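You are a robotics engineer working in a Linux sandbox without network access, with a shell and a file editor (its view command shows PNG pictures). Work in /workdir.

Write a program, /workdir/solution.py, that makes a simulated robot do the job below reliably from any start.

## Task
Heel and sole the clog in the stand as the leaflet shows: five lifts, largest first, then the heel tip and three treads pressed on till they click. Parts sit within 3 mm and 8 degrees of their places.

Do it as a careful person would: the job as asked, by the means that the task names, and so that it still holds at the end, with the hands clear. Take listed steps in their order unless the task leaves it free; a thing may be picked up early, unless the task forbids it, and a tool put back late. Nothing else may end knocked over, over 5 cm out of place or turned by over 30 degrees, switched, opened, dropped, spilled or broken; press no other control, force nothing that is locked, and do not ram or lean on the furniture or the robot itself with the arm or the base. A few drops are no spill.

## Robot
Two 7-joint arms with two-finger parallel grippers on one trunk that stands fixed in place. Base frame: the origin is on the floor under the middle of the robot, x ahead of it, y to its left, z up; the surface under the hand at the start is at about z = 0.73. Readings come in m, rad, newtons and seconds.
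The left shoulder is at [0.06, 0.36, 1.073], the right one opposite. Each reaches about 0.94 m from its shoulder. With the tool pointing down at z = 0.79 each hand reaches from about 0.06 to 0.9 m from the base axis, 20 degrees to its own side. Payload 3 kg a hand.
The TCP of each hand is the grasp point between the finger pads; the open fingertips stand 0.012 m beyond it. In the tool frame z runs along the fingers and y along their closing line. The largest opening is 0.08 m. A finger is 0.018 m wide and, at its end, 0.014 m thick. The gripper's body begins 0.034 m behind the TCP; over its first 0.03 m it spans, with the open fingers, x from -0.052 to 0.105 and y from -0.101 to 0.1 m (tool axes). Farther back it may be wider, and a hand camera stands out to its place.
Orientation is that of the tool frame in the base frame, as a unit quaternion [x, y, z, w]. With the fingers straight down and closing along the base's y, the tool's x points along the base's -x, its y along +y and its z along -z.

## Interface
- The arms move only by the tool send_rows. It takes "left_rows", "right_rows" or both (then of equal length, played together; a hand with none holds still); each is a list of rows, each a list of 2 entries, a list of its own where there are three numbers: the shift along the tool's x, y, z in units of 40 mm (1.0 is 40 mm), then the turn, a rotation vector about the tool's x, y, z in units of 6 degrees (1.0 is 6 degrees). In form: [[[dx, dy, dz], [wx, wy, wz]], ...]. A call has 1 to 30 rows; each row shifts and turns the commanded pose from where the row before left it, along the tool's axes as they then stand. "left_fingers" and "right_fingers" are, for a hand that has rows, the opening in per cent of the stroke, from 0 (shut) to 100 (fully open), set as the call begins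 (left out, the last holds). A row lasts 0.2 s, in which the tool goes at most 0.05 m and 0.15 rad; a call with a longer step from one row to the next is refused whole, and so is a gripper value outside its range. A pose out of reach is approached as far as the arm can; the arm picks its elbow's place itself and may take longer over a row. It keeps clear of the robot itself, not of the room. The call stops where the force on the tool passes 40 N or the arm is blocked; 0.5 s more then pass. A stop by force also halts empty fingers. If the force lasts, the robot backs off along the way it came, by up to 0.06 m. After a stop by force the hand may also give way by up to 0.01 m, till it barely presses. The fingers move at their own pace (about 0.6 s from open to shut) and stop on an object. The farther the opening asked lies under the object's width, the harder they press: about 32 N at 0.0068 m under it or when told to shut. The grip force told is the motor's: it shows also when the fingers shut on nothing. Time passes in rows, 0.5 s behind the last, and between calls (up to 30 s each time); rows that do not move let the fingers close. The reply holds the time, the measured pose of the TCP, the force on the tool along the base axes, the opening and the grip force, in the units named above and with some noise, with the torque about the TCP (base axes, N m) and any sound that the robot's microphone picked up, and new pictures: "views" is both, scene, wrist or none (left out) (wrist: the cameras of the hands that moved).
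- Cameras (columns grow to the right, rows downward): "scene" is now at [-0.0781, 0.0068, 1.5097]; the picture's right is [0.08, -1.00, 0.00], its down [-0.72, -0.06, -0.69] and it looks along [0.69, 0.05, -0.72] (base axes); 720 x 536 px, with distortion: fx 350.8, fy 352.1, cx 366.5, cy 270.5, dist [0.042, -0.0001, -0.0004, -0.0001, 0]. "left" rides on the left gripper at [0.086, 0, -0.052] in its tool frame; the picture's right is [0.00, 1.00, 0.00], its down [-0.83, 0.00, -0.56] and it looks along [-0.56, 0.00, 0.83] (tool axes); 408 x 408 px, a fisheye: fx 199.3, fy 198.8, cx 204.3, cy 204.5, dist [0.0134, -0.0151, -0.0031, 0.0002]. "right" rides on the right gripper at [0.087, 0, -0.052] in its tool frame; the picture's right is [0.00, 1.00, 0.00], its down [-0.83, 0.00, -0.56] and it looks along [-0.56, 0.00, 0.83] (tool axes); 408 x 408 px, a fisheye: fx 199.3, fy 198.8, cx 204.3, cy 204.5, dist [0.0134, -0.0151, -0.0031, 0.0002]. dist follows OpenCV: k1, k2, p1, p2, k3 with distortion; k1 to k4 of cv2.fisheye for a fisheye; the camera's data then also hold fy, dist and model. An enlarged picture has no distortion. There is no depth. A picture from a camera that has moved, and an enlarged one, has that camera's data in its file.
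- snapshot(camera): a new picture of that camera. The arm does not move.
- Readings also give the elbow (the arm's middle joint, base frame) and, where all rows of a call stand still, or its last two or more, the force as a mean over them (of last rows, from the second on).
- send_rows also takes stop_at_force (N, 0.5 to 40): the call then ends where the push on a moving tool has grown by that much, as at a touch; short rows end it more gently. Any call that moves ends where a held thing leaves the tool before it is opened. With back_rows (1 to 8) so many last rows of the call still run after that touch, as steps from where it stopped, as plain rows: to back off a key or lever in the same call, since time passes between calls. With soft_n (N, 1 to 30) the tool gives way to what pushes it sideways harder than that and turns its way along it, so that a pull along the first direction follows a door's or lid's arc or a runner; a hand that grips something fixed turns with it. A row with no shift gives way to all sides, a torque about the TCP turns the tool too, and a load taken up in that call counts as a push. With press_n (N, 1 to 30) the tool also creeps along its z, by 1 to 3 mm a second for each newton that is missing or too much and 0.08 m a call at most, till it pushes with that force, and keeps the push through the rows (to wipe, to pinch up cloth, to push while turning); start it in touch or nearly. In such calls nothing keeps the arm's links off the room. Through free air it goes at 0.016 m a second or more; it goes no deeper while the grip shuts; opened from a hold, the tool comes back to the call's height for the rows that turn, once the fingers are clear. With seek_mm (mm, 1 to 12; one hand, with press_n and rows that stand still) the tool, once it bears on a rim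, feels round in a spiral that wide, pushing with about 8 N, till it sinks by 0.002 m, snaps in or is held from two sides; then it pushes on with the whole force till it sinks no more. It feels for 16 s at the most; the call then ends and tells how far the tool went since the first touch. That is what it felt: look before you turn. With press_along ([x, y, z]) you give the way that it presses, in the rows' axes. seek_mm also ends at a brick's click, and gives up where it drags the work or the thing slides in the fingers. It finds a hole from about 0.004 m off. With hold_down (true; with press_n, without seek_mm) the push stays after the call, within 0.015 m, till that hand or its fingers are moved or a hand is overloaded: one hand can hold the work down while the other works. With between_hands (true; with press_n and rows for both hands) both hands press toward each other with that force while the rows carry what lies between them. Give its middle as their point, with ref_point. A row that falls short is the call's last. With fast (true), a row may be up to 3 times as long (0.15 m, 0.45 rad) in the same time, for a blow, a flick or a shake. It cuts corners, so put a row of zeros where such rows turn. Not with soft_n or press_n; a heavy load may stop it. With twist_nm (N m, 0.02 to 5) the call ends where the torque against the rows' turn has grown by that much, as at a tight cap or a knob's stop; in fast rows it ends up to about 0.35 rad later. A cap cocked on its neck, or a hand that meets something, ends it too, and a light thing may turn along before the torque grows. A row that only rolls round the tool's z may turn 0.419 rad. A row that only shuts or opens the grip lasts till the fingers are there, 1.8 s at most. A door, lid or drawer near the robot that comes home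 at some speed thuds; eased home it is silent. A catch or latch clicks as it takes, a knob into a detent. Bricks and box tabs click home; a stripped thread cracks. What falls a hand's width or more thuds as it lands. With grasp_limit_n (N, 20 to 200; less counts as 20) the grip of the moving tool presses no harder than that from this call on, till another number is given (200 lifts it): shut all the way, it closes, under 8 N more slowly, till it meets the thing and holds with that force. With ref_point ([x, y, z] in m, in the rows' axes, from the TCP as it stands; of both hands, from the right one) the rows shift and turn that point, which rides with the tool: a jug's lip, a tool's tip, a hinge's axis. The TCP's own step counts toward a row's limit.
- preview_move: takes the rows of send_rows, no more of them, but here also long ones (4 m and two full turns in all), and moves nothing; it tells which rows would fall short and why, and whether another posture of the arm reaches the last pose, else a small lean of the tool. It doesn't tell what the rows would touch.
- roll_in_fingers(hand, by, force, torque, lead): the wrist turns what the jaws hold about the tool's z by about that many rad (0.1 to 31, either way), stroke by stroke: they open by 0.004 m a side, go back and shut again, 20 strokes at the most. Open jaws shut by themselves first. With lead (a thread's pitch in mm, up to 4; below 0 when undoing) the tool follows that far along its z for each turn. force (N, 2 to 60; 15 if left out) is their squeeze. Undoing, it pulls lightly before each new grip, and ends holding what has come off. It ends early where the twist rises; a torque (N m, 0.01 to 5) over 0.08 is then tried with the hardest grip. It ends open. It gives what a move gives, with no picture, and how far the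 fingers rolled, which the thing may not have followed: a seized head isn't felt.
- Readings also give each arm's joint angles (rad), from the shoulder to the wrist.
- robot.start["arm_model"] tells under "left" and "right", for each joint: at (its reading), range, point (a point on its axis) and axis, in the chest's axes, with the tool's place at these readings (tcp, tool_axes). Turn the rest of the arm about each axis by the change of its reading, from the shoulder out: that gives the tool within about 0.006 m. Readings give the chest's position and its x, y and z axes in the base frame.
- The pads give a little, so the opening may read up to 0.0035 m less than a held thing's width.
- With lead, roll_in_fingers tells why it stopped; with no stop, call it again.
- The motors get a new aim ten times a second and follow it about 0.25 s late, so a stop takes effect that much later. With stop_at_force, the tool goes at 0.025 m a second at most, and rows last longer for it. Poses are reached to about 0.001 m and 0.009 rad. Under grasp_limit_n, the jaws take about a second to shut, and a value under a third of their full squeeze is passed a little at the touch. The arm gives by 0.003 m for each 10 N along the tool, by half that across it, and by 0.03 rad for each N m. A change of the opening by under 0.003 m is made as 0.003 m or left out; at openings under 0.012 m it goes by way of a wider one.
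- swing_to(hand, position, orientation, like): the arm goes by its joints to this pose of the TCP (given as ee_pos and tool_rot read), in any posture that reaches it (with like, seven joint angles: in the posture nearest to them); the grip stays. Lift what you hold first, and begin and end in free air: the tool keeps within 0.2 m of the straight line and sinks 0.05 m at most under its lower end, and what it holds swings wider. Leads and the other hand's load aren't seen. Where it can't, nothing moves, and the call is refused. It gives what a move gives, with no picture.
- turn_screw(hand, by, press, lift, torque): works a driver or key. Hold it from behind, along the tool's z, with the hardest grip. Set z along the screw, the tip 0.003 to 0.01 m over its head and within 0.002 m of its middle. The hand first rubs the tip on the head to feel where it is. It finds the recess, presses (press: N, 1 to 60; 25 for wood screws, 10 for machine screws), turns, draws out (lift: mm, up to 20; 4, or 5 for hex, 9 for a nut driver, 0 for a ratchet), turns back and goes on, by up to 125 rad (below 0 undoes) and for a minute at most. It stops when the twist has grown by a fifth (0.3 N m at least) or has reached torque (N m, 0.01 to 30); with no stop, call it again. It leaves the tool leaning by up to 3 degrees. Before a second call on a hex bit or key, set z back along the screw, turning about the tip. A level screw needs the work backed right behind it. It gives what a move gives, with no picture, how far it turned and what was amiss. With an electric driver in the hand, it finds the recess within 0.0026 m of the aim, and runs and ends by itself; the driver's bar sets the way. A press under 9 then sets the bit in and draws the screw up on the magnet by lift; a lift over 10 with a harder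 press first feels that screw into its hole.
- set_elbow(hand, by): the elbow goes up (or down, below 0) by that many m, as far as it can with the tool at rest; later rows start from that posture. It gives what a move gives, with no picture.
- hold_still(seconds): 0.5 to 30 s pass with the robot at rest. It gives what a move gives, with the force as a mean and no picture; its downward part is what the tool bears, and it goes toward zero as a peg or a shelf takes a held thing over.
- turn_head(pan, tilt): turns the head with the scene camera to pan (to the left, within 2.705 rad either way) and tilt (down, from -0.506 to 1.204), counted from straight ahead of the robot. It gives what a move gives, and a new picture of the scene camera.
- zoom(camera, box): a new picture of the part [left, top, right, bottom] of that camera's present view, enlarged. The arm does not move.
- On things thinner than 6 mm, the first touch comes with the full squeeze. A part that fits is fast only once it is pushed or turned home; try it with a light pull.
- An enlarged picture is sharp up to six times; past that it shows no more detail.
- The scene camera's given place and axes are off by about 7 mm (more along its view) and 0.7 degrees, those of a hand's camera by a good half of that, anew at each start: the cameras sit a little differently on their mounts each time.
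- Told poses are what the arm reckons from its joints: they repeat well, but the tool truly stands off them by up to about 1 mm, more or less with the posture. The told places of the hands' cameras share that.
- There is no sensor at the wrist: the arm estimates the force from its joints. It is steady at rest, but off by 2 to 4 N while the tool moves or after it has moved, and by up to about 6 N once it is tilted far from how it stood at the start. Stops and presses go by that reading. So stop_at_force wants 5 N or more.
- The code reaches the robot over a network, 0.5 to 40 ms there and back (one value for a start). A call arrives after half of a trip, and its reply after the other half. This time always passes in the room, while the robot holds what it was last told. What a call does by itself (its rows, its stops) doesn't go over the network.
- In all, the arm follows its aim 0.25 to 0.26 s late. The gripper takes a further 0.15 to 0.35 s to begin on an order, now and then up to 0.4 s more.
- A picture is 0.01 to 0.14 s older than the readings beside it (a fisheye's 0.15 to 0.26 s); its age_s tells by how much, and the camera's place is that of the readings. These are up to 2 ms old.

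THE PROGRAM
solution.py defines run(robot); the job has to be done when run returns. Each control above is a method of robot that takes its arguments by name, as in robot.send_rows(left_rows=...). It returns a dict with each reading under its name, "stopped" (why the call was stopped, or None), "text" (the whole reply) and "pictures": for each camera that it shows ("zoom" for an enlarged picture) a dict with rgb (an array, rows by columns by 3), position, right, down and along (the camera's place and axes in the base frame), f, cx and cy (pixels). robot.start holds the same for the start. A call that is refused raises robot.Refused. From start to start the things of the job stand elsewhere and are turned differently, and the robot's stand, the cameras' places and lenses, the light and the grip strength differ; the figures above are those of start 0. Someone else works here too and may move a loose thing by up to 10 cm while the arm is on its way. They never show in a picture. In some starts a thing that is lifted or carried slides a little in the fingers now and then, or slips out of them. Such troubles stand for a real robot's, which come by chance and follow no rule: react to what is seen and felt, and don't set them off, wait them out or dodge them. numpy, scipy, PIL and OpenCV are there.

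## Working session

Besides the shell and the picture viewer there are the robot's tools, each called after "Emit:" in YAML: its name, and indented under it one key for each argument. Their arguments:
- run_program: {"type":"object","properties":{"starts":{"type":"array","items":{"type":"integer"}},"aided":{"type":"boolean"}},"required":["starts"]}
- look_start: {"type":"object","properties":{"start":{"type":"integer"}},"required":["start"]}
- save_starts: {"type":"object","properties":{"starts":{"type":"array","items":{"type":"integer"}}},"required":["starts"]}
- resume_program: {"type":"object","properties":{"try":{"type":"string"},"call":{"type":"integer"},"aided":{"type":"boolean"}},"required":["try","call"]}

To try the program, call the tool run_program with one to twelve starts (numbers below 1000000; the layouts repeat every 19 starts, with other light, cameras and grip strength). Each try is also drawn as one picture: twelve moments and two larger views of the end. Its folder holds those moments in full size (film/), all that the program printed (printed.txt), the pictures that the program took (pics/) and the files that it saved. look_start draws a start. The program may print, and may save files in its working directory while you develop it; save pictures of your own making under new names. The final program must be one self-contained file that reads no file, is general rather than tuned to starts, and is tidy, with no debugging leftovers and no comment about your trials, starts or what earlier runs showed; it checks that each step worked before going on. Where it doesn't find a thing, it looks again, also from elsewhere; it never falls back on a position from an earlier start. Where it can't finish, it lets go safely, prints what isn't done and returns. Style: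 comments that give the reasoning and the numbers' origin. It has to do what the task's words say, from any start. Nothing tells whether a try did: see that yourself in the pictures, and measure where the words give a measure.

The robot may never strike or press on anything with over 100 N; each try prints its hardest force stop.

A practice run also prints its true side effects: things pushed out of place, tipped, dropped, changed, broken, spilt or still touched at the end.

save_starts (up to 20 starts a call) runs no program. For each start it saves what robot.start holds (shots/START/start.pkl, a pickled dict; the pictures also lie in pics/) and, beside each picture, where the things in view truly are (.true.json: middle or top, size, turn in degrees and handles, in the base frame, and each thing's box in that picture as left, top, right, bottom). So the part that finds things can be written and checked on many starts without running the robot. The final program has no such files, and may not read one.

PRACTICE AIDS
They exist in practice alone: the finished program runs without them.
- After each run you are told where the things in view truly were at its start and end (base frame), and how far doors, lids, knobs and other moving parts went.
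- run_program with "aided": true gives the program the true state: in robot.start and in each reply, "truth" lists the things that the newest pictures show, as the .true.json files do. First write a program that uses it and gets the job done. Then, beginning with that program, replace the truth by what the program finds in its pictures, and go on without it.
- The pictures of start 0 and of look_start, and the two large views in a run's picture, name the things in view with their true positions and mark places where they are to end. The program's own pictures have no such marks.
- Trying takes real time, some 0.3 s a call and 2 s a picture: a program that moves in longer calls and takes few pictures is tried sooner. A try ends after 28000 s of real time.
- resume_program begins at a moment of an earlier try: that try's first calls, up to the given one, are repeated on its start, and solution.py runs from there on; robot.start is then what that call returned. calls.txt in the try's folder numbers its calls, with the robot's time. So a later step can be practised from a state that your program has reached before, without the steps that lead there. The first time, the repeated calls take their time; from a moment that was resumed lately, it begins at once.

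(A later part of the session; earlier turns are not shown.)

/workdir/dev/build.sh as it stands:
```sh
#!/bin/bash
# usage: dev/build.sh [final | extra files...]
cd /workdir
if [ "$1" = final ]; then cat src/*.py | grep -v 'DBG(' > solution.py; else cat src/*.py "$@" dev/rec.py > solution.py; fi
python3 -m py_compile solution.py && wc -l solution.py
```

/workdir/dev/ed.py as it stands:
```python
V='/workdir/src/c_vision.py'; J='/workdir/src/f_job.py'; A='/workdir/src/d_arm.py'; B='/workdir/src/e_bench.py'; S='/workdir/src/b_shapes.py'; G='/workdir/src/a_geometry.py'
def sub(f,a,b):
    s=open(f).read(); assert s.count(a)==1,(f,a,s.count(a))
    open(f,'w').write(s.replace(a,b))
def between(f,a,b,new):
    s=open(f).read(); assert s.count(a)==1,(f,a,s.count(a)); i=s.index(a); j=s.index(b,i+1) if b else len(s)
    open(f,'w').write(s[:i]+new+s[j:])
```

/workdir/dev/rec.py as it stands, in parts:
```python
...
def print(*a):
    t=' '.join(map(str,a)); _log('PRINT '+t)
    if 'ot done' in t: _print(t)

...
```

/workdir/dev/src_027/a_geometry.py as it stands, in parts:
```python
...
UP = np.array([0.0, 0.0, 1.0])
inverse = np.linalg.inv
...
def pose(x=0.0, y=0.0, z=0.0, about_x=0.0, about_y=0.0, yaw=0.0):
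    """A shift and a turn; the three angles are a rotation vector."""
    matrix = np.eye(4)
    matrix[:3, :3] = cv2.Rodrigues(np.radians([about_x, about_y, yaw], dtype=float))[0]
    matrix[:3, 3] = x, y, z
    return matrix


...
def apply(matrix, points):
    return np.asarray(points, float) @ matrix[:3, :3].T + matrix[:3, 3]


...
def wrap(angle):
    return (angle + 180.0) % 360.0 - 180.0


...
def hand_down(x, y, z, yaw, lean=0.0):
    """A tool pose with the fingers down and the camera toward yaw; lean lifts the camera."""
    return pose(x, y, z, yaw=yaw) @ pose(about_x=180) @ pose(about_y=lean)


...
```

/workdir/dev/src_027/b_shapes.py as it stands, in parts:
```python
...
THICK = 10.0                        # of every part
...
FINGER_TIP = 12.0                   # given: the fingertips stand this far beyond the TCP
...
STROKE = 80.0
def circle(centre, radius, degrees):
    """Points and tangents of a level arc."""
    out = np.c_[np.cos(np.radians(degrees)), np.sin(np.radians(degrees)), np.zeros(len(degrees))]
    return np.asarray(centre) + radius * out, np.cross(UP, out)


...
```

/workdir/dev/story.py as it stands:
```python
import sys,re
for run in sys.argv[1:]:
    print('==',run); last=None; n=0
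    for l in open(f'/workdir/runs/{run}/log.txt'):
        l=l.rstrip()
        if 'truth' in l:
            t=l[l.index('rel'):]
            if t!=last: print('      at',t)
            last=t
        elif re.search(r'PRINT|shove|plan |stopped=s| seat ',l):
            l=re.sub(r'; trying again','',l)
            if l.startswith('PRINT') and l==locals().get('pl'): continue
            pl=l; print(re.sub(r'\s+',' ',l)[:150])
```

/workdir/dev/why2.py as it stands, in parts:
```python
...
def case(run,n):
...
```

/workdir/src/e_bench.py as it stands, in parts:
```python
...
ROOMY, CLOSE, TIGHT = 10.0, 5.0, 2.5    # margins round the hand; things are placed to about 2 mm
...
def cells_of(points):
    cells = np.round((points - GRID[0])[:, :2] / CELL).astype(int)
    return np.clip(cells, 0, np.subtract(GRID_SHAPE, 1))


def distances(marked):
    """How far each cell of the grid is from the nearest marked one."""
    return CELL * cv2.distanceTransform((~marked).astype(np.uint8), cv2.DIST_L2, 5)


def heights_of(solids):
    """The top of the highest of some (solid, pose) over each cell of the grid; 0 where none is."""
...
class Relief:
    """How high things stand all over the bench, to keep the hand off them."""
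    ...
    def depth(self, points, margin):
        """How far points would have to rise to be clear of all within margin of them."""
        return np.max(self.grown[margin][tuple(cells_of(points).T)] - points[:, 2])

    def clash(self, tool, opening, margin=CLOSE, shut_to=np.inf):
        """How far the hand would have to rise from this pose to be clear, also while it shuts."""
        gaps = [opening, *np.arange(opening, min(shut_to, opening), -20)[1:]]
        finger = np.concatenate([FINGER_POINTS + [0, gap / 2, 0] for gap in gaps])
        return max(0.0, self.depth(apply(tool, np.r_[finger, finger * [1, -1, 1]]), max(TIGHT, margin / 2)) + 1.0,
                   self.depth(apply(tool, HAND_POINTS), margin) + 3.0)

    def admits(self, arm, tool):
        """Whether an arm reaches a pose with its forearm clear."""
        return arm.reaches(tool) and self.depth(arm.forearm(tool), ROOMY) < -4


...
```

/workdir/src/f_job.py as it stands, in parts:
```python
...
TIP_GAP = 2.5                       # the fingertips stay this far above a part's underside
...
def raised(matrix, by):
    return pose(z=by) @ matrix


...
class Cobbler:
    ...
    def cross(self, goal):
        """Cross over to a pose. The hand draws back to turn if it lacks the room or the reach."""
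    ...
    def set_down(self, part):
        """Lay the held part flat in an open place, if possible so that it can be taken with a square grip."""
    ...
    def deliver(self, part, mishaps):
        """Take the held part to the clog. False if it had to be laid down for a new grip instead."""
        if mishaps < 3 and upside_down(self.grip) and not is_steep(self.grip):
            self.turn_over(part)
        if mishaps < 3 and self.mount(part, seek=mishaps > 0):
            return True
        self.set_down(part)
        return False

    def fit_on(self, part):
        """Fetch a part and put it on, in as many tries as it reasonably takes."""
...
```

Emit:
run_program:
  starts: [70,71]
  aided: true

```text
start 70: the program ran to its end; ended at 2285 s after 741 calls; force stops 0; side effects: none; picture: runs/034_start70/film.png
truly, at the start (base frame, m): largest heel lift middle [0.698, 0.125, 0.741], turned -170.0 degrees; large heel lift middle [0.733, 0.216, 0.741], turned -71.0 degrees; medium heel lift middle [0.57, 0.281, 0.741], turned 23.0 degrees; small heel lift middle [0.664, -0.078, 0.741], turned 178.0 degrees; smallest heel lift middle [0.568, 0.149, 0.741], turned 82.0 degrees; black heel tip middle [0.679, -0.14, 0.741], turned -5.0 degrees; ball tread middle [0.478, -0.265, 0.738], turned 69.0 degrees; front tread middle [0.506, -0.334, 0.741], turned 121.0 degrees; toe plate middle [0.544, -0.43, 0.741], turned -134.0 degrees; finished wooden clog middle [0.702, -0.295, 0.778], turned -90.0 degrees; unfinished wooden clog middle [0.575, -0.07, 0.792], turned -90.0 degrees; iron shoe stand middle [0.575, -0.07, 0.774], turned -90.0 degrees
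truly, at the end (base frame, m): largest heel lift middle [0.576, 0.021, 0.781], turned -90.0 degrees; large heel lift middle [0.576, 0.02, 0.791], turned -90.0 degrees; medium heel lift middle [0.576, 0.018, 0.801], turned -90.0 degrees; small heel lift middle [0.577, 0.018, 0.811], turned -90.0 degrees; smallest heel lift middle [0.577, 0.017, 0.821], turned -90.0 degrees; black heel tip middle [0.628, -0.112, 0.748], turned -163.0 degrees; ball tread middle [0.576, -0.098, 0.831], turned -90.0 degrees; front tread middle [0.576, -0.132, 0.831], turned -90.0 degrees; toe plate middle [0.576, -0.166, 0.831], turned -90.0 degrees; green shorts middle [0.746, 0.463, 0.763], its own corners (two of the hem, then the upper outer ends) [[0.7, 0.473, 0.731], [0.709, 0.344, 0.731], [0.813, 0.345, 0.736], [0.839, 0.493, 0.732]], the middle of its top edge [0.766, 0.387, 0.731], 18% lying open; finished wooden clog middle [0.702, -0.295, 0.778], turned -90.0 degrees
Not done: heel tip

start 71: the program ran to its end; ended at 1446 s after 575 calls; force stops 0; side effects: none; picture: runs/034_start71/film.png
truly, at the start (base frame, m): largest heel lift middle [0.66, 0.173, 0.741], turned -82.0 degrees; large heel lift middle [0.671, 0.313, 0.741], turned -90.0 degrees; medium heel lift middle [0.557, 0.169, 0.741], turned 45.0 degrees; small heel lift middle [0.679, 0.088, 0.741], turned 19.0 degrees; smallest heel lift middle [0.572, 0.352, 0.739], turned 1.0 degrees; black heel tip middle [0.741, -0.015, 0.741], turned -37.0 degrees; ball tread middle [0.533, -0.221, 0.741], turned -11.0 degrees; front tread middle [0.569, -0.296, 0.741], turned -90.0 degrees; toe plate middle [0.598, -0.214, 0.741], turned 89.0 degrees; finished wooden clog middle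 [0.702, -0.245, 0.778], turned -90.0 degrees; unfinished wooden clog middle [0.575, -0.02, 0.792], turned -90.0 degrees; iron shoe stand middle [0.575, -0.02, 0.774], turned -90.0 degrees; clog leaflet middle [0.896, -0.143, 0.863], turned -88.0 degrees; teal work mat middle [0.63, -0.02, 0.733], turned -90.0 degrees
truly, at the end (base frame, m): largest heel lift middle [0.577, 0.071, 0.781], turned -90.0 degrees; large heel lift middle [0.577, 0.069, 0.791], turned -90.0 degrees; medium heel lift middle [0.577, 0.069, 0.801], turned -90.0 degrees; small heel lift middle [0.577, 0.068, 0.811], turned -90.0 degrees; smallest heel lift middle [0.577, 0.066, 0.821], turned -90.0 degrees; black heel tip middle [0.576, 0.065, 0.832], turned -90.0 degrees; ball tread middle [0.576, -0.048, 0.831], turned -90.0 degrees; front tread middle [0.576, -0.082, 0.831], turned -90.0 degrees; toe plate middle [0.576, -0.116, 0.831], turned -90.0 degrees; green shorts middle [0.746, 0.512, 0.763], its own corners (two of the hem, then the upper outer ends) [[0.7, 0.523, 0.731], [0.709, 0.394, 0.731], [0.814, 0.394, 0.736], [0.839, 0.543, 0.732]], the middle of its top edge [0.766, 0.437, 0.731], 18% lying open
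```

```bash
cd /workdir; python3 dev/story.py 034_start70 | cut -c1-150 | sed -n '/plan medium lift/,$p' | head -80; python3 dev/story.py 034_start71 | cut -c1-150 | grep -v "seat" | head -70
```

```text
[84] plan medium lift ('left', 'cost', 2, 'yaw', 180, 'tilt', 0, 61, 0, ([ 8. , -0. , 14.5]))
PRINT medium lift: TEST DROP
      at rel [161.  31.   9.] tilt 11
[124] plan medium lift ('right', 'cost', 70, 'yaw', 0, 'tilt', 0, 57, 0, ([ 8. , 0. , 14.5]))
[145] seat medium lift (([ 0.7 , 0.65, 0.79, 0.01, -0.9 , -0.27]), 0.89)
      at rel [ 7. 90.  5.] tilt 0
[150] plan small lift ('right', 'cost', 83, 'yaw', 160, 'tilt', 20, 80, -8, ([ 3.5, 1.1, 16.9]))
      at rel [   1. -165.   -1.] tilt 0
[172] plan small lift ('right', 'cost', 0, 'yaw', 0, 'tilt', 0, 57, 0, ([ 8. , 0. , 14.5]))
[194] seat small lift (([ 0.47, -0.62, 0.88, 0.35, -0.04, -0.21]), 0.9)
      at rel [-219.   -8.    5.] tilt 0
[202] plan smallest lift ('left', 'cost', 8, 'yaw', 180, 'tilt', 10, 53, 0, ([ 9.8, -0. , 15.9]))
[225] seat smallest lift (([-0.31, 0.17, 1.33, -0.32, 1.9 , -0.43]), 0.84)
      at rel [ 69. 104.   5.] tilt 0
[232] plan heel tip ('right', 'cost', 127, 'yaw', -35, 'tilt', 0, 72, -8, ([ 6.7, 2. , 15.1]))
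PRINT heel tip: TEST DROP
      at rel [42. 52. 12.] tilt 20
PRINT heel tip: there was no room for the hand round it
PRINT heel tip GIVEN UP it could not be put on
      at rel [359. -31.   4.] tilt 0
[536] plan toe plate ('right', 'cost', 0, 'yaw', 90, 'tilt', 0, 41, 0, ([-0. , -0. , 14.5]))
[559] seat toe plate (([-0.51, -0.53, -1.02, -0.25, -0.48, 0.17]), 0.92)
      at rel [194. -95.   2.] tilt 7
[565] plan ball tread ('right', 'cost', 2, 'yaw', 90, 'tilt', 0, 41, 0, ([ 0. , -0.1, 15.2]))
 [577] send_rows: stopped=stopped in row 10 (right hand): the force on the tool changed by as much as was asked; the commanded pose now heard=None
PRINT ball tread: TEST DROP
      at rel [ 10. -64.   9.] tilt 18
[605] plan ball tread ('right', 'cost', 67, 'yaw', -100, 'tilt', 10, 45, 0, ([ 0.3, 1.8, 15.9]))
      at rel [   1. -166.   -1.] tilt 0
[632] plan ball tread ('right', 'cost', 0, 'yaw', 90, 'tilt', 0, 41, 0, ([ 0. , -0. , 14.5]))
[655] seat ball tread (([ 0.21, -0.04, -0.36, 0.46, -0.17, 0.07]), 0.97)
      at rel [264. -70.   5.] tilt 0
[661] plan front tread ('right', 'cost', 0, 'yaw', 0, 'tilt', 0, 68, 0, ([ 0. , 0. , 14.5]))
PRINT front tread: TEST DROP
      at rel [152.  42.  11.] tilt 12
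[700] plan front tread ('right', 'cost', 161, 'yaw', -10, 'tilt', 10, 80, -8, ([ 8. , -2. , 18.7]))
      at rel [  78. -166.   -1.] tilt 0
[719] plan front tread ('right', 'cost', 0, 'yaw', 0, 'tilt', 0, 68, 0, ([ 0. , -0. , 14.5]))
[740] seat front tread (([-0.61, 0.23, 0.02, 0.14, 0.44, 0.1 ]), 0.74)
PRINT Not done: heel tip
== 034_start71
      at rel [-193.   85.    4.] tilt 0
[32] plan largest lift ('left', 'cost', 3, 'yaw', 180, 'tilt', 0, 69, 0, ([ 8. , -0. , 14.8]))
      at rel [-333.   97.    5.] tilt 0
[59] plan large lift ('left', 'cost', 8, 'yaw', 90, 'tilt', 0, 80, 8, ([-0.5, 0. , 14.5]))
      at rel [-189.  -17.    5.] tilt 0
[84] plan medium lift ('left', 'cost', 2, 'yaw', 180, 'tilt', 0, 61, 0, ([ 8. , -0. , 14.5]))
PRINT medium lift: TEST DROP
      at rel [163.  29.  11.] tilt 14
[123] plan medium lift ('left', 'cost', 118, 'yaw', 85, 'tilt', 30, 76, -8, ([ 0.6, -10.7, 18.8]))
PRINT medium lift: the fingers shut on nothing
      at rel [161.   4.  10.] tilt 12
[157] plan medium lift ('left', 'cost', 98, 'yaw', 105, 'tilt', 30, 63, 0, ([ 3.6, -10.9, 18.8]))
PRINT medium lift: the fingers shut on nothing
      at rel [161.  -1.  10.] tilt 12
[189] plan medium lift ('left', 'cost', 107, 'yaw', 130, 'tilt', 40, 67, 0, ([ 3.3, 4.6, 19. ]))
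 [199] send_rows: stopped=stopped in row 27 (left hand): the held thing left the tool; the commanded pose is now the measured one heard=None
      at rel [  97. -166.   -1.] tilt 0
[208] plan medium lift ('right', 'cost', 0, 'yaw', 0, 'tilt', 0, 61, 0, ([ 8. , 0. , 14.5]))
      at rel [-108.  104.    5.] tilt 0
[237] plan small lift ('right', 'cost', 5, 'yaw', 0, 'tilt', 0, 57, 0, ([ 8. , 0. , 14.5]))
      at rel [-371.   -2.    3.] tilt 11
[262] plan smallest lift ('left', 'cost', 4, 'yaw', 90, 'tilt', 0, 58, 0, ([ 2.5, -0. , 14.6]))
      at rel [ -5. 167.   5.] tilt 0
[289] plan heel tip ('right', 'cost', 59, 'yaw', -120, 'tilt', 10, 78, -8, ([ 5.9, -2.4, 15.9]))
PRINT heel tip: TEST DROP
      at rel [35. 62. 10.] tilt 16
[329] plan heel tip ('right', 'cost', 67, 'yaw', 60, 'tilt', 10, 58, 0, ([ 6. , -2.1, 16.8]))
      at rel [ -12. -166.   -1.] tilt 0
[347] plan heel tip ('right', 'cost', 4, 'yaw', 90, 'tilt', 0, 56, 0, ([ 3.5, 0. , 14.5]))
      at rel [196.  26.   5.] tilt 0
[374] plan toe plate ('right', 'cost', 66, 'yaw', 55, 'tilt', 0, 51, 0, ([ 0.4, 4.9, 14.5]))
      at rel [  90. -165.   -1.] tilt 0
[393] plan toe plate ('right', 'cost', 0, 'yaw', 90, 'tilt', 0, 41, 0, ([ 0. , 0. , 14.5]))
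 [411] send_rows: stopped=stopped in row 11 (right hand): the force on the tool changed by as much as was asked; the commanded pose now heard=None
      at rel [201. -42.   5.] tilt 0
[421] plan ball tread ('right', 'cost', 9, 'yaw', -90, 'tilt', 0, 41, 0, ([ 0.1, 0.1, 16.9]))
 [431] send_rows: stopped=stopped in row 10 (right hand): the force on the tool changed by as much as was asked; the commanded pose now heard=None
PRINT ball tread: TEST DROP
      at rel [-23. -81.   4.] tilt 164
[451] plan ball tread ('left', 'cost', 52, 'yaw', 20, 'tilt', 0, 68, 0, ([ 0.8, -2. , -6.3]))
PRINT ball tread: it has moved
      at rel [276.  -5.   5.] tilt 0
[509] plan front tread ('right', 'cost', 47, 'yaw', -35, 'tilt', 0, 71, 0, ([-0.8, -0.7, 14.5]))
 [518] send_rows: stopped=stopped in row 7 (right hand): the held thing left the tool; the commanded pose is now the measured one heard=thud
PRINT front tread: stopped in row 7 (right hand): the held thing left the tool; the commanded pose is now the measured one
      at rel [237.  10.   5.] tilt 0
[534] plan front tread ('right', 'cost', 56, 'yaw', -90, 'tilt', 0, 57, -8, ([-0. , 0. , 14.5]))
      at rel [ 190. -144.   -1.] tilt 0
[554] plan front tread ('right', 'cost', 0, 'yaw', 0, 'tilt', 0, 68, 0, ([-0. , 0. , 14.5]))
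PRINT Done: all nine parts are on the clog.
```

```bash
cd /workdir; export OMP_NUM_THREADS=1; grep -n "inspect heel tip" runs/034_start70/log.txt | head -8 | cut -c1-150; grep -n "refined" runs/034_start7[01]/log.txt | cut -c1-150 | head -20; cat > /tmp/a.py <<'E'
import sys; sys.path.insert(0,'/workdir/dev')
from why2 import *
run,n=sys.argv[1].split(':')
k,part,where,d=case(run,int(n)); b=k.bench; R=b.clog[:3,:3]
relief, itself = b.relief(without=part), Relief(heights_of([(part.solid, where)]))
corners, middle = apply(where, part.solid.corners), apply(where, part.centroid + THICK / 2 * UP)
foot = corners[corners[:, 2] < corners[:, 2].min() + 15]
c=apply(inverse(b.clog),corners); print(c.min(0),c.max(0),c[c[:,2].argmax()],c[c[:,2].argmin()])
room = distances(relief.heights > b.mat[2, 3] + 30)
for way in circle((0, 0, 0), 1, np.arange(0, 360, 15))[0]:
    g=np.diff(room[tuple(cells_of(np.array([middle, middle + 30 * way])).T)])[0]
    if g<-1: continue
    best=(-99,)
    for aside,lean,side,yaw in itertools.product((0,14,-14,20,-20),(0,20,-20,30,40),(0,1,-1),range(0,360,10)):
        opening, back = STROKE * abs(side), np.max((middle - corners) @ way) + 20 - 5 * abs(side)
        behind = middle + aside * np.cross(UP, way) - back * way
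        tip = hand_down(*behind[:2], foot[:, 2].min() + TIP_GAP, yaw, lean)
        start = tip @ pose(9 * np.sign(lean), side * (opening / 2 + 7), -FINGER_TIP)
        limit = itself.depth((tip[:3, 3] + 21 * way)[None], CLOSE) - 4
        rise=max(relief.clash(pose(*sh*27*way)@start,opening,TIGHT) for sh in (0,1))
        best=max(best,(round(limit-rise,1),round(limit),aside,lean,side,wrap(yaw+90),round(itself.clash(raised(start,rise),opening,TIGHT),1),[relief.admits(a,start) for a in k.arms]))
    print((way@R).round(2),round(g,1),[round(relief.depth(foot+f*way,TIGHT),1) for f in(15,30)],best)
E
n=$(grep "inspect heel tip" runs/034_start70/log.txt | sed -n 2p | sed 's/\[\([0-9]*\)\].*/\1/'); python3 /tmp/a.py 034_start70:$n | sed 's/np.float[0-9]*//g; s/np\.//g'
```

```text
79:[227] inspect heel tip {'heel tip': (0.88)}
87:[257] inspect heel tip {'heel tip': (0.65)}
92:[278] inspect heel tip {'heel tip': (0.65)}
97:[299] inspect heel tip {'heel tip': (0.63)}
102:[320] inspect heel tip {'heel tip': (0.66), 'toe plate': (0.37)}
107:[341] inspect heel tip {'heel tip': (0.66)}
112:[362] inspect heel tip {'heel tip': (0.66)}
117:[383] inspect heel tip {'heel tip': (0.67)}
runs/034_start70/log.txt:35:[121] refined medium lift [ 0.6 -0.2  0.9 -0.   1.1  0.1]
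runs/034_start70/log.txt:88:[266] refined heel tip [ 0.7 -0.   0.9  0.5  0.4 -0.8]
runs/034_start70/log.txt:93:[287] refined heel tip [ 1.  -0.3  1.6 -0.2  1.  -1. ]
runs/034_start70/log.txt:98:[308] refined heel tip [ 0.6 -0.2  0.9 -0.5  0.5 -0.1]
runs/034_start70/log.txt:103:[329] refined heel tip [ 1.1 -0.3  1.5 -0.7  0.6 -0.3]
runs/034_start70/log.txt:108:[350] refined heel tip [ 0.7 -0.4  1.  -0.5 -0.5 -1.6]
runs/034_start70/log.txt:113:[371] refined heel tip [ 0.6 -0.1  0.8  0.6  0.1 -0.7]
runs/034_start70/log.txt:118:[392] refined heel tip [ 0.6 -0.2  0.8  0.8  2.8  0.6]
runs/034_start70/log.txt:123:[413] refined heel tip [ 0.7 -0.2  0.8 -0.6  0.8 -0.4]
runs/034_start70/log.txt:128:[434] refined heel tip [ 0.8 -0.3  1.2 -0.3  2.4 -0.1]
runs/034_start70/log.txt:133:[455] refined heel tip [ 0.7 -0.2  0.9  0.1  2.2 -0.8]
runs/034_start70/log.txt:138:[476] refined heel tip [ 1.  -0.3  1.5 -0.4  1.8  0.8]
runs/034_start70/log.txt:143:[497] refined heel tip [ 0.7 -0.2  1.   0.5  1.5 -0.1]
runs/034_start70/log.txt:148:[518] refined heel tip [ 0.2 -0.1  0.1  0.3  0.7 -0. ]
runs/034_start70/log.txt:178:[601] refined ball tread [-0.3 -1.7  4.7 -2.1 -0.1  0.1]
runs/034_start70/log.txt:179:[601] refined front tread [ 0.1  2.1  6.  -0.2 -6.4  0.3]
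runs/034_start70/log.txt:212:[697] refined front tread [ 0.4 -0.2  0.7 -0.  -0.5  0.1]
runs/034_start71/log.txt:35:[119] refined medium lift [-0.7  0.3  0.7  1.1  2.   0.2]
runs/034_start71/log.txt:44:[153] refined medium lift [-0.4 -0.1  1.  -0.2  1.1  0.1]
runs/034_start71/log.txt:50:[185] refined medium lift [-0.2 -0.1  0.8  0.2  0.2  0.1]
[23.17 27.05 -0.65] [67.25 76.04 24.75] [30.77 30.34 24.75] [40.93 72.75 -0.65]
[0. 1. 0.] 30.0 [(0.6), (0.6)] ((-70.7), 19, 14, 40, 0, -50.0, 0.0, [True_, True_])
[-0.26  0.97  0.  ] 27.5 [(0.6), (0.6)] ((-70.7), 19, 20, 40, 1, -20.0, 0.0, [False_, True_])
[-0.5   0.87  0.  ] 25.0 [(0.6), (0.6)] ((-71.1), 18, 14, 40, 1, 170.0, 0.0, [False_, False_])
[-0.71  0.71  0.  ] 20.0 [(0.6), (0.6)] ((-72.8), 16, 0, 40, 1, 120.0, 0.0, [True_, True_])
[-0.87  0.5   0.  ] 15.0 [(61.6), (0.6)] ((-72.8), 16, 0, 40, 1, 170.0, 0.0, [False_, False_])
[-0.97  0.26  0.  ] 7.5 [(78.0), (61.6)] ((-59.7), 16, 0, 30, 1, 70.0, 0.0, [True_, True_])
[-1.  0. -0.] 0.5 [(78.0), (78.0)] ((4.9), 5, -20, -20, -1, 70.0, 0.0, [False_, True_])
[ 1. -0.  0.] 0.0 [(77.6), (63.6)] ((8.4), 8, 14, 40, 1, -90.0, 0.0, [False_, False_])
[0.97 0.26 0.  ] 7.5 [(0.6), (0.6)] ((7.5), 8, 20, 40, 1, -90.0, 0.0, [False_, False_])
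[0.87 0.5  0.  ] 15.0 [(0.6), (0.6)] ((-54.0), 11, 14, 20, 1, 100.0, 0.0, [True_, True_])
[0.71 0.71 0.  ] 20.0 [(0.6), (0.6)] ((-70.7), 19, -14, 40, 1, -140.0, 0.0, [False_, True_])
[0.5  0.87 0.  ] 25.0 [(0.6), (0.6)] ((-70.7), 19, 0, 40, 1, 170.0, 0.0, [False_, False_])
[0.26 0.97 0.  ] 27.5 [(0.6), (0.6)] ((-70.7), 19, 0, 40, 1, -60.0, 0.0, [True_, True_])
```

```bash
cd /workdir; export OMP_NUM_THREADS=1; python3 - <<'E'
import sys; sys.path.insert(0,'dev')
from ed import *
sub(J,'''                    self.set_down(part)
                break
''','''                    self.set_down(part)
                if part.is_lift:                # all that follows has to wait for it
                    break
''')
E
dev/build.sh; cat dev/batch.py
```

```text
2076 solution.py
import sys,glob,re
for f in sorted(glob.glob(f'/workdir/runs/{sys.argv[1]}_start*/log.txt'),key=lambda f:int(re.search(r'start(\d+)',f)[1])):
    L=open(f).read().split('\n'); s=int(re.search(r'start(\d+)',f)[1])
    print('==',s,'layout',s%19,'snaps',sum('heard=snap' in l for l in L),'setdowns',sum('setdown' in l for l in L),'inspects',sum('] inspect' in l for l in L),'' if any('PRINT Done' in l for l in L) else 'NOT DONE')
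    n=''
    for l in L:
        m=re.match(r' *(\[\d+\])',l); n=m[1] if m else n
        if l.startswith('PRINT') and 'Done' not in l or re.search('pressed|seek',l): print('   ',n,re.sub(r'stopped in row.*?: |; the commanded.*|; trying again|PRINT ','',l)[:150])
```

Emit:
run_program:
  starts: [57,64,87,88,89,90,72,73,74,75]
  aided: true

```text
start 57: the program ran to its end; ended at 688 s after 326 calls; force stops 0; side effects: none; picture: runs/035_start57/film.png
truly, at the start (base frame, m): largest heel lift middle [0.71, 0.223, 0.741], turned -82.0 degrees; large heel lift middle [0.543, 0.323, 0.74], turned 98.0 degrees; medium heel lift middle [0.611, 0.227, 0.741], turned -51.0 degrees; small heel lift middle [0.733, 0.031, 0.741], turned -156.0 degrees; smallest heel lift middle [0.741, 0.381, 0.741], turned -8.0 degrees; black heel tip middle [0.783, 0.251, 0.741], turned -10.0 degrees; ball tread middle [0.529, -0.12, 0.738], turned 88.0 degrees; front tread middle [0.665, -0.302, 0.741], turned -161.0 degrees; toe plate middle [0.657, -0.158, 0.741], turned 101.0 degrees; unfinished wooden clog middle [0.625, 0.03, 0.792], turned -90.0 degrees; iron shoe stand middle [0.625, 0.03, 0.774], turned -90.0 degrees; finished wooden clog middle [0.752, -0.195, 0.778], turned -90.0 degrees; teal work mat middle [0.68, 0.03, 0.733], turned -90.0 degrees
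truly, at the end (base frame, m): largest heel lift middle [0.626, 0.12, 0.781], turned -90.0 degrees; large heel lift middle [0.626, 0.119, 0.791], turned -90.0 degrees; medium heel lift middle [0.626, 0.118, 0.801], turned -90.0 degrees; small heel lift middle [0.626, 0.117, 0.811], turned -90.0 degrees; smallest heel lift middle [0.626, 0.116, 0.821], turned -90.0 degrees; black heel tip middle [0.626, 0.115, 0.832], turned -90.0 degrees; ball tread middle [0.626, 0.002, 0.831], turned -90.0 degrees; front tread middle [0.626, -0.032, 0.831], turned -90.0 degrees; toe plate middle [0.627, -0.066, 0.831], turned -90.0 degrees

start 64: the program ran to its end; ended at 759 s after 349 calls; force stops 0; side effects: none; picture: runs/035_start64/film.png
truly, at the start (base frame, m): largest heel lift middle [0.81, 0.073, 0.741], turned -82.0 degrees; large heel lift middle [0.73, 0.201, 0.741], turned -64.0 degrees; medium heel lift middle [0.692, 0.088, 0.741], turned -151.0 degrees; small heel lift middle [0.827, -0.022, 0.741], turned 138.0 degrees; smallest heel lift middle [0.837, 0.152, 0.741], turned -152.0 degrees; black heel tip middle [0.887, -0.113, 0.741], turned -110.0 degrees; ball tread middle [0.701, -0.328, 0.741], turned -32.0 degrees; front tread middle [0.755, -0.497, 0.739], turned -15.0 degrees; toe plate middle [0.602, -0.406, 0.735], turned -142.0 degrees; unfinished wooden clog middle [0.725, -0.12, 0.792], turned -90.0 degrees; iron shoe stand middle [0.725, -0.12, 0.774], turned -90.0 degrees; finished wooden clog middle [0.852, -0.345, 0.778], turned -90.0 degrees; teal work mat middle [0.78, -0.12, 0.733], turned -90.0 degrees
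truly, at the end (base frame, m): largest heel lift middle [0.727, -0.03, 0.781], turned -90.0 degrees; large heel lift middle [0.726, -0.03, 0.791], turned -90.0 degrees; medium heel lift middle [0.726, -0.031, 0.801], turned -90.0 degrees; small heel lift middle [0.727, -0.032, 0.811], turned -90.0 degrees; smallest heel lift middle [0.727, -0.033, 0.821], turned -90.0 degrees; black heel tip middle [0.726, -0.034, 0.832], turned -90.0 degrees; ball tread middle [0.727, -0.148, 0.831], turned -90.0 degrees; front tread middle [0.727, -0.182, 0.831], turned -90.0 degrees; toe plate middle [0.727, -0.216, 0.831], turned -90.0 degrees

start 87: the program ran to its end; ended at 974 s after 415 calls; force stops 0; side effects: none; picture: runs/035_start87/film.png
truly, at the start (base frame, m): largest heel lift middle [0.791, 0.029, 0.741], turned 176.0 degrees; large heel lift middle [0.589, 0.211, 0.739], turned 77.0 degrees; medium heel lift middle [0.857, 0.271, 0.741], turned -172.0 degrees; small heel lift middle [0.796, -0.064, 0.741], turned 60.0 degrees; smallest heel lift middle [0.68, 0.168, 0.741], turned 11.0 degrees; black heel tip middle [0.838, 0.191, 0.741], turned -131.0 degrees; ball tread middle [0.74, -0.399, 0.738], turned -102.0 degrees; front tread middle [0.586, -0.32, 0.739], turned 109.0 degrees; toe plate middle [0.45, -0.156, 0.735], turned 103.0 degrees; finished wooden clog middle [0.802, -0.245, 0.778], turned -90.0 degrees; unfinished wooden clog middle [0.675, -0.02, 0.792], turned -90.0 degrees; iron shoe stand middle [0.675, -0.02, 0.774], turned -90.0 degrees; teal work mat middle [0.73, -0.02, 0.733], turned -90.0 degrees
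truly, at the end (base frame, m): largest heel lift middle [0.675, 0.07, 0.781], turned -90.0 degrees; large heel lift middle [0.675, 0.069, 0.791], turned -90.0 degrees; medium heel lift middle [0.675, 0.068, 0.801], turned -90.0 degrees; small heel lift middle [0.675, 0.067, 0.811], turned -89.0 degrees; smallest heel lift middle [0.676, 0.066, 0.821], turned -90.0 degrees; black heel tip middle [0.675, 0.065, 0.832], turned -89.0 degrees; ball tread middle [0.676, -0.048, 0.831], turned -90.0 degrees; front tread middle [0.676, -0.082, 0.831], turned -89.0 degrees; toe plate middle [0.677, -0.116, 0.831], turned -90.0 degrees

start 88: the program ran to its end; ended at 630 s after 294 calls; force stops 0; side effects: none; picture: runs/035_start88/film.png
truly, at the start (base frame, m): largest heel lift middle [0.791, 0.176, 0.741], turned -75.0 degrees; large heel lift middle [0.587, 0.289, 0.741], turned -114.0 degrees; medium heel lift middle [0.601, 0.199, 0.741], turned -65.0 degrees; small heel lift middle [0.712, 0.159, 0.741], turned 161.0 degrees; smallest heel lift middle [0.728, 0.253, 0.741], turned -179.0 degrees; black heel tip middle [0.742, -0.083, 0.741], turned 137.0 degrees; ball tread middle [0.544, -0.36, 0.74], turned -41.0 degrees; front tread middle [0.498, -0.164, 0.735], turned -132.0 degrees; toe plate middle [0.583, -0.274, 0.741], turned 67.0 degrees; unfinished wooden clog middle [0.625, -0.02, 0.792], turned -90.0 degrees; iron shoe stand middle [0.625, -0.02, 0.774], turned -90.0 degrees; finished wooden clog middle [0.752, -0.245, 0.778], turned -90.0 degrees; teal work mat middle [0.68, -0.02, 0.733], turned -90.0 degrees; green shorts middle [0.796, 0.512, 0.763], its own corners (two of the hem, then the upper outer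 ends) [[0.75, 0.523, 0.731], [0.759, 0.394, 0.731], [0.864, 0.394, 0.736], [0.889, 0.543, 0.732]], the middle of its top edge [0.816, 0.437, 0.731], 18% lying open
truly, at the end (base frame, m): largest heel lift middle [0.626, 0.071, 0.781], turned -90.0 degrees; large heel lift middle [0.626, 0.069, 0.791], turned -90.0 degrees; medium heel lift middle [0.626, 0.068, 0.801], turned -90.0 degrees; small heel lift middle [0.626, 0.068, 0.811], turned -90.0 degrees; smallest heel lift middle [0.626, 0.067, 0.821], turned -90.0 degrees; black heel tip middle [0.626, 0.066, 0.832], turned -90.0 degrees; ball tread middle [0.626, -0.048, 0.831], turned -90.0 degrees; front tread middle [0.627, -0.082, 0.831], turned -90.0 degrees; toe plate middle [0.627, -0.116, 0.831], turned -90.0 degrees

start 89: the program ran to its end; ended at 705 s after 325 calls; force stops 0; side effects: none; picture: runs/035_start89/film.png
truly, at the start (base frame, m): largest heel lift middle [0.698, 0.125, 0.741], turned -170.0 degrees; large heel lift middle [0.733, 0.216, 0.741], turned -71.0 degrees; medium heel lift middle [0.57, 0.281, 0.741], turned 23.0 degrees; small heel lift middle [0.664, -0.078, 0.741], turned 178.0 degrees; smallest heel lift middle [0.568, 0.149, 0.741], turned 82.0 degrees; black heel tip middle [0.679, -0.14, 0.741], turned -5.0 degrees; ball tread middle [0.478, -0.265, 0.738], turned 69.0 degrees; front tread middle [0.506, -0.334, 0.741], turned 121.0 degrees; toe plate middle [0.544, -0.43, 0.741], turned -134.0 degrees; unfinished wooden clog middle [0.575, -0.07, 0.792], turned -90.0 degrees; iron shoe stand middle [0.575, -0.07, 0.774], turned -90.0 degrees; finished wooden clog middle [0.702, -0.295, 0.778], turned -90.0 degrees;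 teal work mat middle [0.63, -0.07, 0.733], turned -90.0 degrees
truly, at the end (base frame, m): largest heel lift middle [0.576, 0.022, 0.781], turned -90.0 degrees; large heel lift middle [0.575, 0.02, 0.791], turned -89.0 degrees; medium heel lift middle [0.576, 0.019, 0.801], turned -90.0 degrees; small heel lift middle [0.575, 0.018, 0.811], turned -90.0 degrees; smallest heel lift middle [0.576, 0.017, 0.821], turned -87.0 degrees; black heel tip middle [0.576, 0.017, 0.832], turned -89.0 degrees; ball tread middle [0.576, -0.097, 0.831], turned -90.0 degrees; front tread middle [0.576, -0.131, 0.831], turned -90.0 degrees; toe plate middle [0.577, -0.165, 0.831], turned -89.0 degrees; green shorts middle [0.746, 0.463, 0.763], its own corners (two of the hem, then the upper outer ends) [[0.7, 0.473, 0.731], [0.709, 0.344, 0.731], [0.813, 0.345, 0.736], [0.839, 0.493, 0.732]], the middle of its top edge [0.766, 0.387, 0.731], 18% lying open; finished wooden clog middle [0.702, -0.295, 0.778], turned -90.0 degrees

start 90: the program ran to its end; ended at 733 s after 338 calls; force stops 0; side effects: none; picture: runs/035_start90/film.png
truly, at the start (base frame, m): largest heel lift middle [0.66, 0.173, 0.741], turned -82.0 degrees; large heel lift middle [0.671, 0.313, 0.741], turned -90.0 degrees; medium heel lift middle [0.557, 0.169, 0.741], turned 45.0 degrees; small heel lift middle [0.679, 0.088, 0.741], turned 19.0 degrees; smallest heel lift middle [0.572, 0.352, 0.739], turned 1.0 degrees; black heel tip middle [0.741, -0.015, 0.741], turned -37.0 degrees; ball tread middle [0.533, -0.221, 0.741], turned -11.0 degrees; front tread middle [0.569, -0.296, 0.741], turned -90.0 degrees; toe plate middle [0.598, -0.214, 0.741], turned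 89.0 degrees; unfinished wooden clog middle [0.575, -0.02, 0.792], turned -90.0 degrees; iron shoe stand middle [0.575, -0.02, 0.774], turned -90.0 degrees; finished wooden clog middle [0.702, -0.245, 0.778], turned -90.0 degrees; teal work mat middle [0.63, -0.02, 0.733], turned -90.0 degrees; green shorts middle [0.746, 0.512, 0.763], its own corners (two of the hem, then the upper outer ends) [[0.7, 0.523, 0.731], [0.709, 0.394, 0.731], [0.814, 0.394, 0.736], [0.839, 0.543, 0.732]], the middle of its top edge [0.766, 0.437, 0.731], 18% lying open
truly, at the end (base frame, m): largest heel lift middle [0.576, 0.07, 0.781], turned -90.0 degrees; large heel lift middle [0.576, 0.069, 0.791], turned -90.0 degrees; medium heel lift middle [0.577, 0.068, 0.801], turned -90.0 degrees; small heel lift middle [0.576, 0.067, 0.811], turned -90.0 degrees; smallest heel lift middle [0.577, 0.066, 0.821], turned -90.0 degrees; black heel tip middle [0.576, 0.065, 0.832], turned -90.0 degrees; ball tread middle [0.576, -0.048, 0.831], turned -90.0 degrees; front tread middle [0.576, -0.082, 0.831], turned -90.0 degrees; toe plate middle [0.576, -0.116, 0.831], turned -90.0 degrees; green shorts middle [0.746, 0.512, 0.763], its own corners (two of the hem, then the upper outer ends) [[0.7, 0.523, 0.731], [0.709, 0.394, 0.731], [0.814, 0.394, 0.736], [0.839, 0.543, 0.732]], the middle of its top edge [0.766, 0.437, 0.731], 18% lying open

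start 72: the program ran to its end; ended at 640 s after 293 calls; force stops 0; side effects: none; picture: runs/035_start72/film.png
truly, at the start (base frame, m): largest heel lift middle [0.662, 0.138, 0.741], turned -82.0 degrees; large heel lift middle [0.504, 0.264, 0.741], turned 39.0 degrees; medium heel lift middle [0.49, 0.073, 0.739], turned -2.0 degrees; small heel lift middle [0.695, 0.008, 0.741], turned -29.0 degrees; smallest heel lift middle [0.71, 0.254, 0.741], turned 57.0 degrees; black heel tip middle [0.733, -0.101, 0.741], turned 36.0 degrees; ball tread middle [0.404, -0.171, 0.735], turned 16.0 degrees; front tread middle [0.485, -0.417, 0.739], turned -126.0 degrees; toe plate middle [0.601, -0.318, 0.741], turned 169.0 degrees; unfinished wooden clog middle [0.575, -0.07, 0.792], turned -90.0 degrees; finished wooden clog middle [0.702, -0.295, 0.778], turned -90.0 degrees; iron shoe stand middle [0.575, -0.07, 0.774], turned -90.0 degrees; teal work mat middle [0.63, -0.07, 0.733], turned -90.0 degrees; clog leaflet middle [0.885, -0.125, 0.863], turned -90.0 degrees; green shorts middle [0.746, 0.462, 0.763], its own corners (two of the hem, then the upper outer ends) [[0.7, 0.473, 0.731], [0.709, 0.344, 0.731], [0.814, 0.344, 0.736], [0.839, 0.493, 0.732]], the middle of its top edge [0.766, 0.387, 0.731], 18% lying open
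truly, at the end (base frame, m): largest heel lift middle [0.576, 0.02, 0.781], turned -90.0 degrees; large heel lift middle [0.576, 0.02, 0.791], turned -90.0 degrees; medium heel lift middle [0.576, 0.019, 0.801], turned -90.0 degrees; small heel lift middle [0.576, 0.018, 0.811], turned -90.0 degrees; smallest heel lift middle [0.576, 0.017, 0.821], turned -90.0 degrees; black heel tip middle [0.576, 0.016, 0.832], turned -90.0 degrees; ball tread middle [0.576, -0.098, 0.831], turned -90.0 degrees; front tread middle [0.576, -0.132, 0.831], turned -89.0 degrees; toe plate middle [0.576, -0.166, 0.831], turned -90.0 degrees; green shorts middle [0.746, 0.462, 0.763], its own corners (two of the hem, then the upper outer ends) [[0.7, 0.473, 0.731], [0.709, 0.344, 0.731], [0.814, 0.344, 0.736], [0.839, 0.493, 0.732]], the middle of its top edge [0.766, 0.387, 0.731], 18% lying open; finished wooden clog middle [0.702, -0.295, 0.778], turned -90.0 degrees

start 73: the program ran to its end; ended at 638 s after 302 calls; force stops 0; side effects: none; picture: runs/035_start73/film.png
truly, at the start (base frame, m): largest heel lift middle [0.719, 0.202, 0.741], turned 100.0 degrees; large heel lift middle [0.611, 0.257, 0.741], turned -122.0 degrees; medium heel lift middle [0.49, 0.278, 0.74], turned 117.0 degrees; small heel lift middle [0.705, 0.1, 0.741], turned -96.0 degrees; smallest heel lift middle [0.731, 0.311, 0.741], turned -115.0 degrees; black heel tip middle [0.75, -0.034, 0.741], turned 171.0 degrees; ball tread middle [0.458, -0.205, 0.735], turned 143.0 degrees; front tread middle [0.517, -0.392, 0.739], turned -180.0 degrees; toe plate middle [0.621, -0.432, 0.735], turned -103.0 degrees; finished wooden clog middle [0.702, -0.245, 0.778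], turned -90.0 degrees; unfinished wooden clog middle [0.575, -0.02, 0.792], turned -90.0 degrees; iron shoe stand middle [0.575, -0.02, 0.774], turned -90.0 degrees; teal work mat middle [0.63, -0.02, 0.733], turned -90.0 degrees
truly, at the end (base frame, m): largest heel lift middle [0.575, 0.07, 0.781], turned -90.0 degrees; large heel lift middle [0.575, 0.069, 0.791], turned -90.0 degrees; medium heel lift middle [0.575, 0.068, 0.801], turned -90.0 degrees; small heel lift middle [0.575, 0.066, 0.811], turned -90.0 degrees; smallest heel lift middle [0.575, 0.066, 0.821], turned -90.0 degrees; black heel tip middle [0.575, 0.065, 0.832], turned -90.0 degrees; ball tread middle [0.575, -0.048, 0.831], turned -90.0 degrees; front tread middle [0.576, -0.082, 0.831], turned -90.0 degrees; toe plate middle [0.576, -0.116, 0.831], turned -90.0 degrees; green shorts middle [0.746, 0.513, 0.763], its own corners (two of the hem, then the upper outer ends) [[0.7, 0.523, 0.731], [0.709, 0.394, 0.731], [0.813, 0.395, 0.736], [0.839, 0.543, 0.732]], the middle of its top edge [0.766, 0.437, 0.731], 18% lying open

start 74: the program ran to its end; ended at 756 s after 354 calls; force stops 0; side effects: none; picture: runs/035_start74/film.png
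truly, at the start (base frame, m): largest heel lift middle [0.788, 0.28, 0.741], turned -95.0 degrees; large heel lift middle [0.541, 0.291, 0.74], turned -119.0 degrees; medium heel lift middle [0.535, 0.099, 0.739], turned 6.0 degrees; small heel lift middle [0.717, 0.162, 0.741], turned -128.0 degrees; smallest heel lift middle [0.68, 0.355, 0.741], turned -88.0 degrees; black heel tip middle [0.742, 0.018, 0.741], turned 137.0 degrees; ball tread middle [0.478, -0.08, 0.735], turned -115.0 degrees; front tread middle [0.609, -0.107, 0.741], turned 6.0 degrees; toe plate middle [0.673, -0.095, 0.741], turned 168.0 degrees; unfinished wooden clog middle [0.625, 0.08, 0.792], turned -90.0 degrees; iron shoe stand middle [0.625, 0.08, 0.774], turned -90.0 degrees; finished wooden clog middle [0.752, -0.145, 0.778], turned -90.0 degrees; teal work mat middle [0.68, 0.08, 0.733], turned -90.0 degrees
truly, at the end (base frame, m): largest heel lift middle [0.627, 0.169, 0.781], turned -90.0 degrees; large heel lift middle [0.627, 0.168, 0.791], turned -90.0 degrees; medium heel lift middle [0.626, 0.166, 0.801], turned -90.0 degrees; small heel lift middle [0.627, 0.166, 0.811], turned -90.0 degrees; smallest heel lift middle [0.627, 0.164, 0.821], turned -90.0 degrees; black heel tip middle [0.626, 0.164, 0.832], turned -90.0 degrees; ball tread middle [0.626, 0.05, 0.831], turned -90.0 degrees; front tread middle [0.626, 0.016, 0.831], turned -91.0 degrees; toe plate middle [0.626, -0.018, 0.831], turned -91.0 degrees

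start 75: the program ran to its end; ended at 576 s after 273 calls; force stops 0; side effects: none; picture: runs/035_start75/film.png
truly, at the start (base frame, m): largest heel lift middle [0.66, 0.123, 0.741], turned -82.0 degrees; large heel lift middle [0.558, 0.273, 0.741], turned -45.0 degrees; medium heel lift middle [0.548, 0.141, 0.741], turned -94.0 degrees; small heel lift middle [0.666, -0.051, 0.741], turned 81.0 degrees; smallest heel lift middle [0.773, 0.166, 0.739], turned 0.0 degrees; black heel tip middle [0.743, -0.082, 0.741], turned 64.0 degrees; ball tread middle [0.532, -0.258, 0.741], turned 135.0 degrees; front tread middle [0.56, -0.452, 0.738], turned -150.0 degrees; toe plate middle [0.412, -0.325, 0.735], turned -95.0 degrees; finished wooden clog middle [0.702, -0.295, 0.778], turned -90.0 degrees; unfinished wooden clog middle [0.575, -0.07, 0.792], turned -90.0 degrees; green shorts middle [0.746, 0.462, 0.763], its own corners (two of the hem, then the upper outer ends) [[0.7, 0.473, 0.731], [0.709, 0.344, 0.731], [0.814, 0.344, 0.736], [0.839, 0.493, 0.732]], the middle of its top edge [0.766, 0.387, 0.731], 18% lying open; teal work mat middle [0.63, -0.07, 0.733], turned -90.0 degrees; iron shoe stand middle [0.575, -0.07, 0.774], turned -90.0 degrees
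truly, at the end (base frame, m): largest heel lift middle [0.576, 0.02, 0.781], turned -90.0 degrees; large heel lift middle [0.576, 0.019, 0.791], turned -90.0 degrees; medium heel lift middle [0.576, 0.018, 0.801], turned -91.0 degrees; small heel lift middle [0.576, 0.017, 0.811], turned -90.0 degrees; smallest heel lift middle [0.576, 0.016, 0.821], turned -91.0 degrees; black heel tip middle [0.576, 0.015, 0.832], turned -90.0 degrees; ball tread middle [0.575, -0.098, 0.831], turned -90.0 degrees; front tread middle [0.575, -0.132, 0.831], turned -91.0 degrees; toe plate middle [0.575, -0.166, 0.831], turned -90.0 degrees; finished wooden clog middle [0.702, -0.295, 0.778], turned -90.0 degrees; green shorts middle [0.746, 0.462, 0.763], its own corners (two of the hem, then the upper outer ends) [[0.7, 0.473, 0.731], [0.709, 0.344, 0.731], [0.814, 0.344, 0.736], [0.839, 0.493, 0.732]], the middle of its top edge [0.766, 0.387, 0.731], 18% lying open
```

```bash
cd /workdir && export OMP_NUM_THREADS=1 && python3 dev/batch.py 035 2>&1 | tail -60; cat dev/build.sh; wc -l src/*.py
```

```text
== 57 layout 0 snaps 4 setdowns 3 inspects 12 
== 64 layout 7 snaps 4 setdowns 3 inspects 13 
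    [289] front tread: the held thing left the tool
== 72 layout 15 snaps 4 setdowns 1 inspects 10 
== 73 layout 16 snaps 4 setdowns 2 inspects 11 
== 74 layout 17 snaps 4 setdowns 3 inspects 13 
    [239] toe plate: the held thing left the tool
== 75 layout 18 snaps 4 setdowns 0 inspects 9 
== 87 layout 11 snaps 4 setdowns 2 inspects 15 
    [39] largest lift: the held thing left the tool
    [252] toe plate: the held thing left the tool
    [274] toe plate: the held thing left the tool
    [300] toe plate: the held thing left the tool
== 88 layout 12 snaps 4 setdowns 1 inspects 10 
== 89 layout 13 snaps 4 setdowns 2 inspects 11 
    [224] heel tip: it sits on top of its posts
== 90 layout 14 snaps 4 setdowns 3 inspects 12 
    [224] toe plate: the held thing left the tool
#!/bin/bash
# usage: dev/build.sh [final | extra files...]
cd /workdir
if [ "$1" = final ]; then cat src/*.py | grep -v 'DBG(' > solution.py; else cat src/*.py "$@" dev/rec.py > solution.py; fi
python3 -m py_compile solution.py && wc -l solution.py
   133 src/a_geometry.py
   290 src/b_shapes.py
   374 src/c_vision.py
   177 src/d_arm.py
   401 src/e_bench.py
   648 src/f_job.py
  2023 total
```

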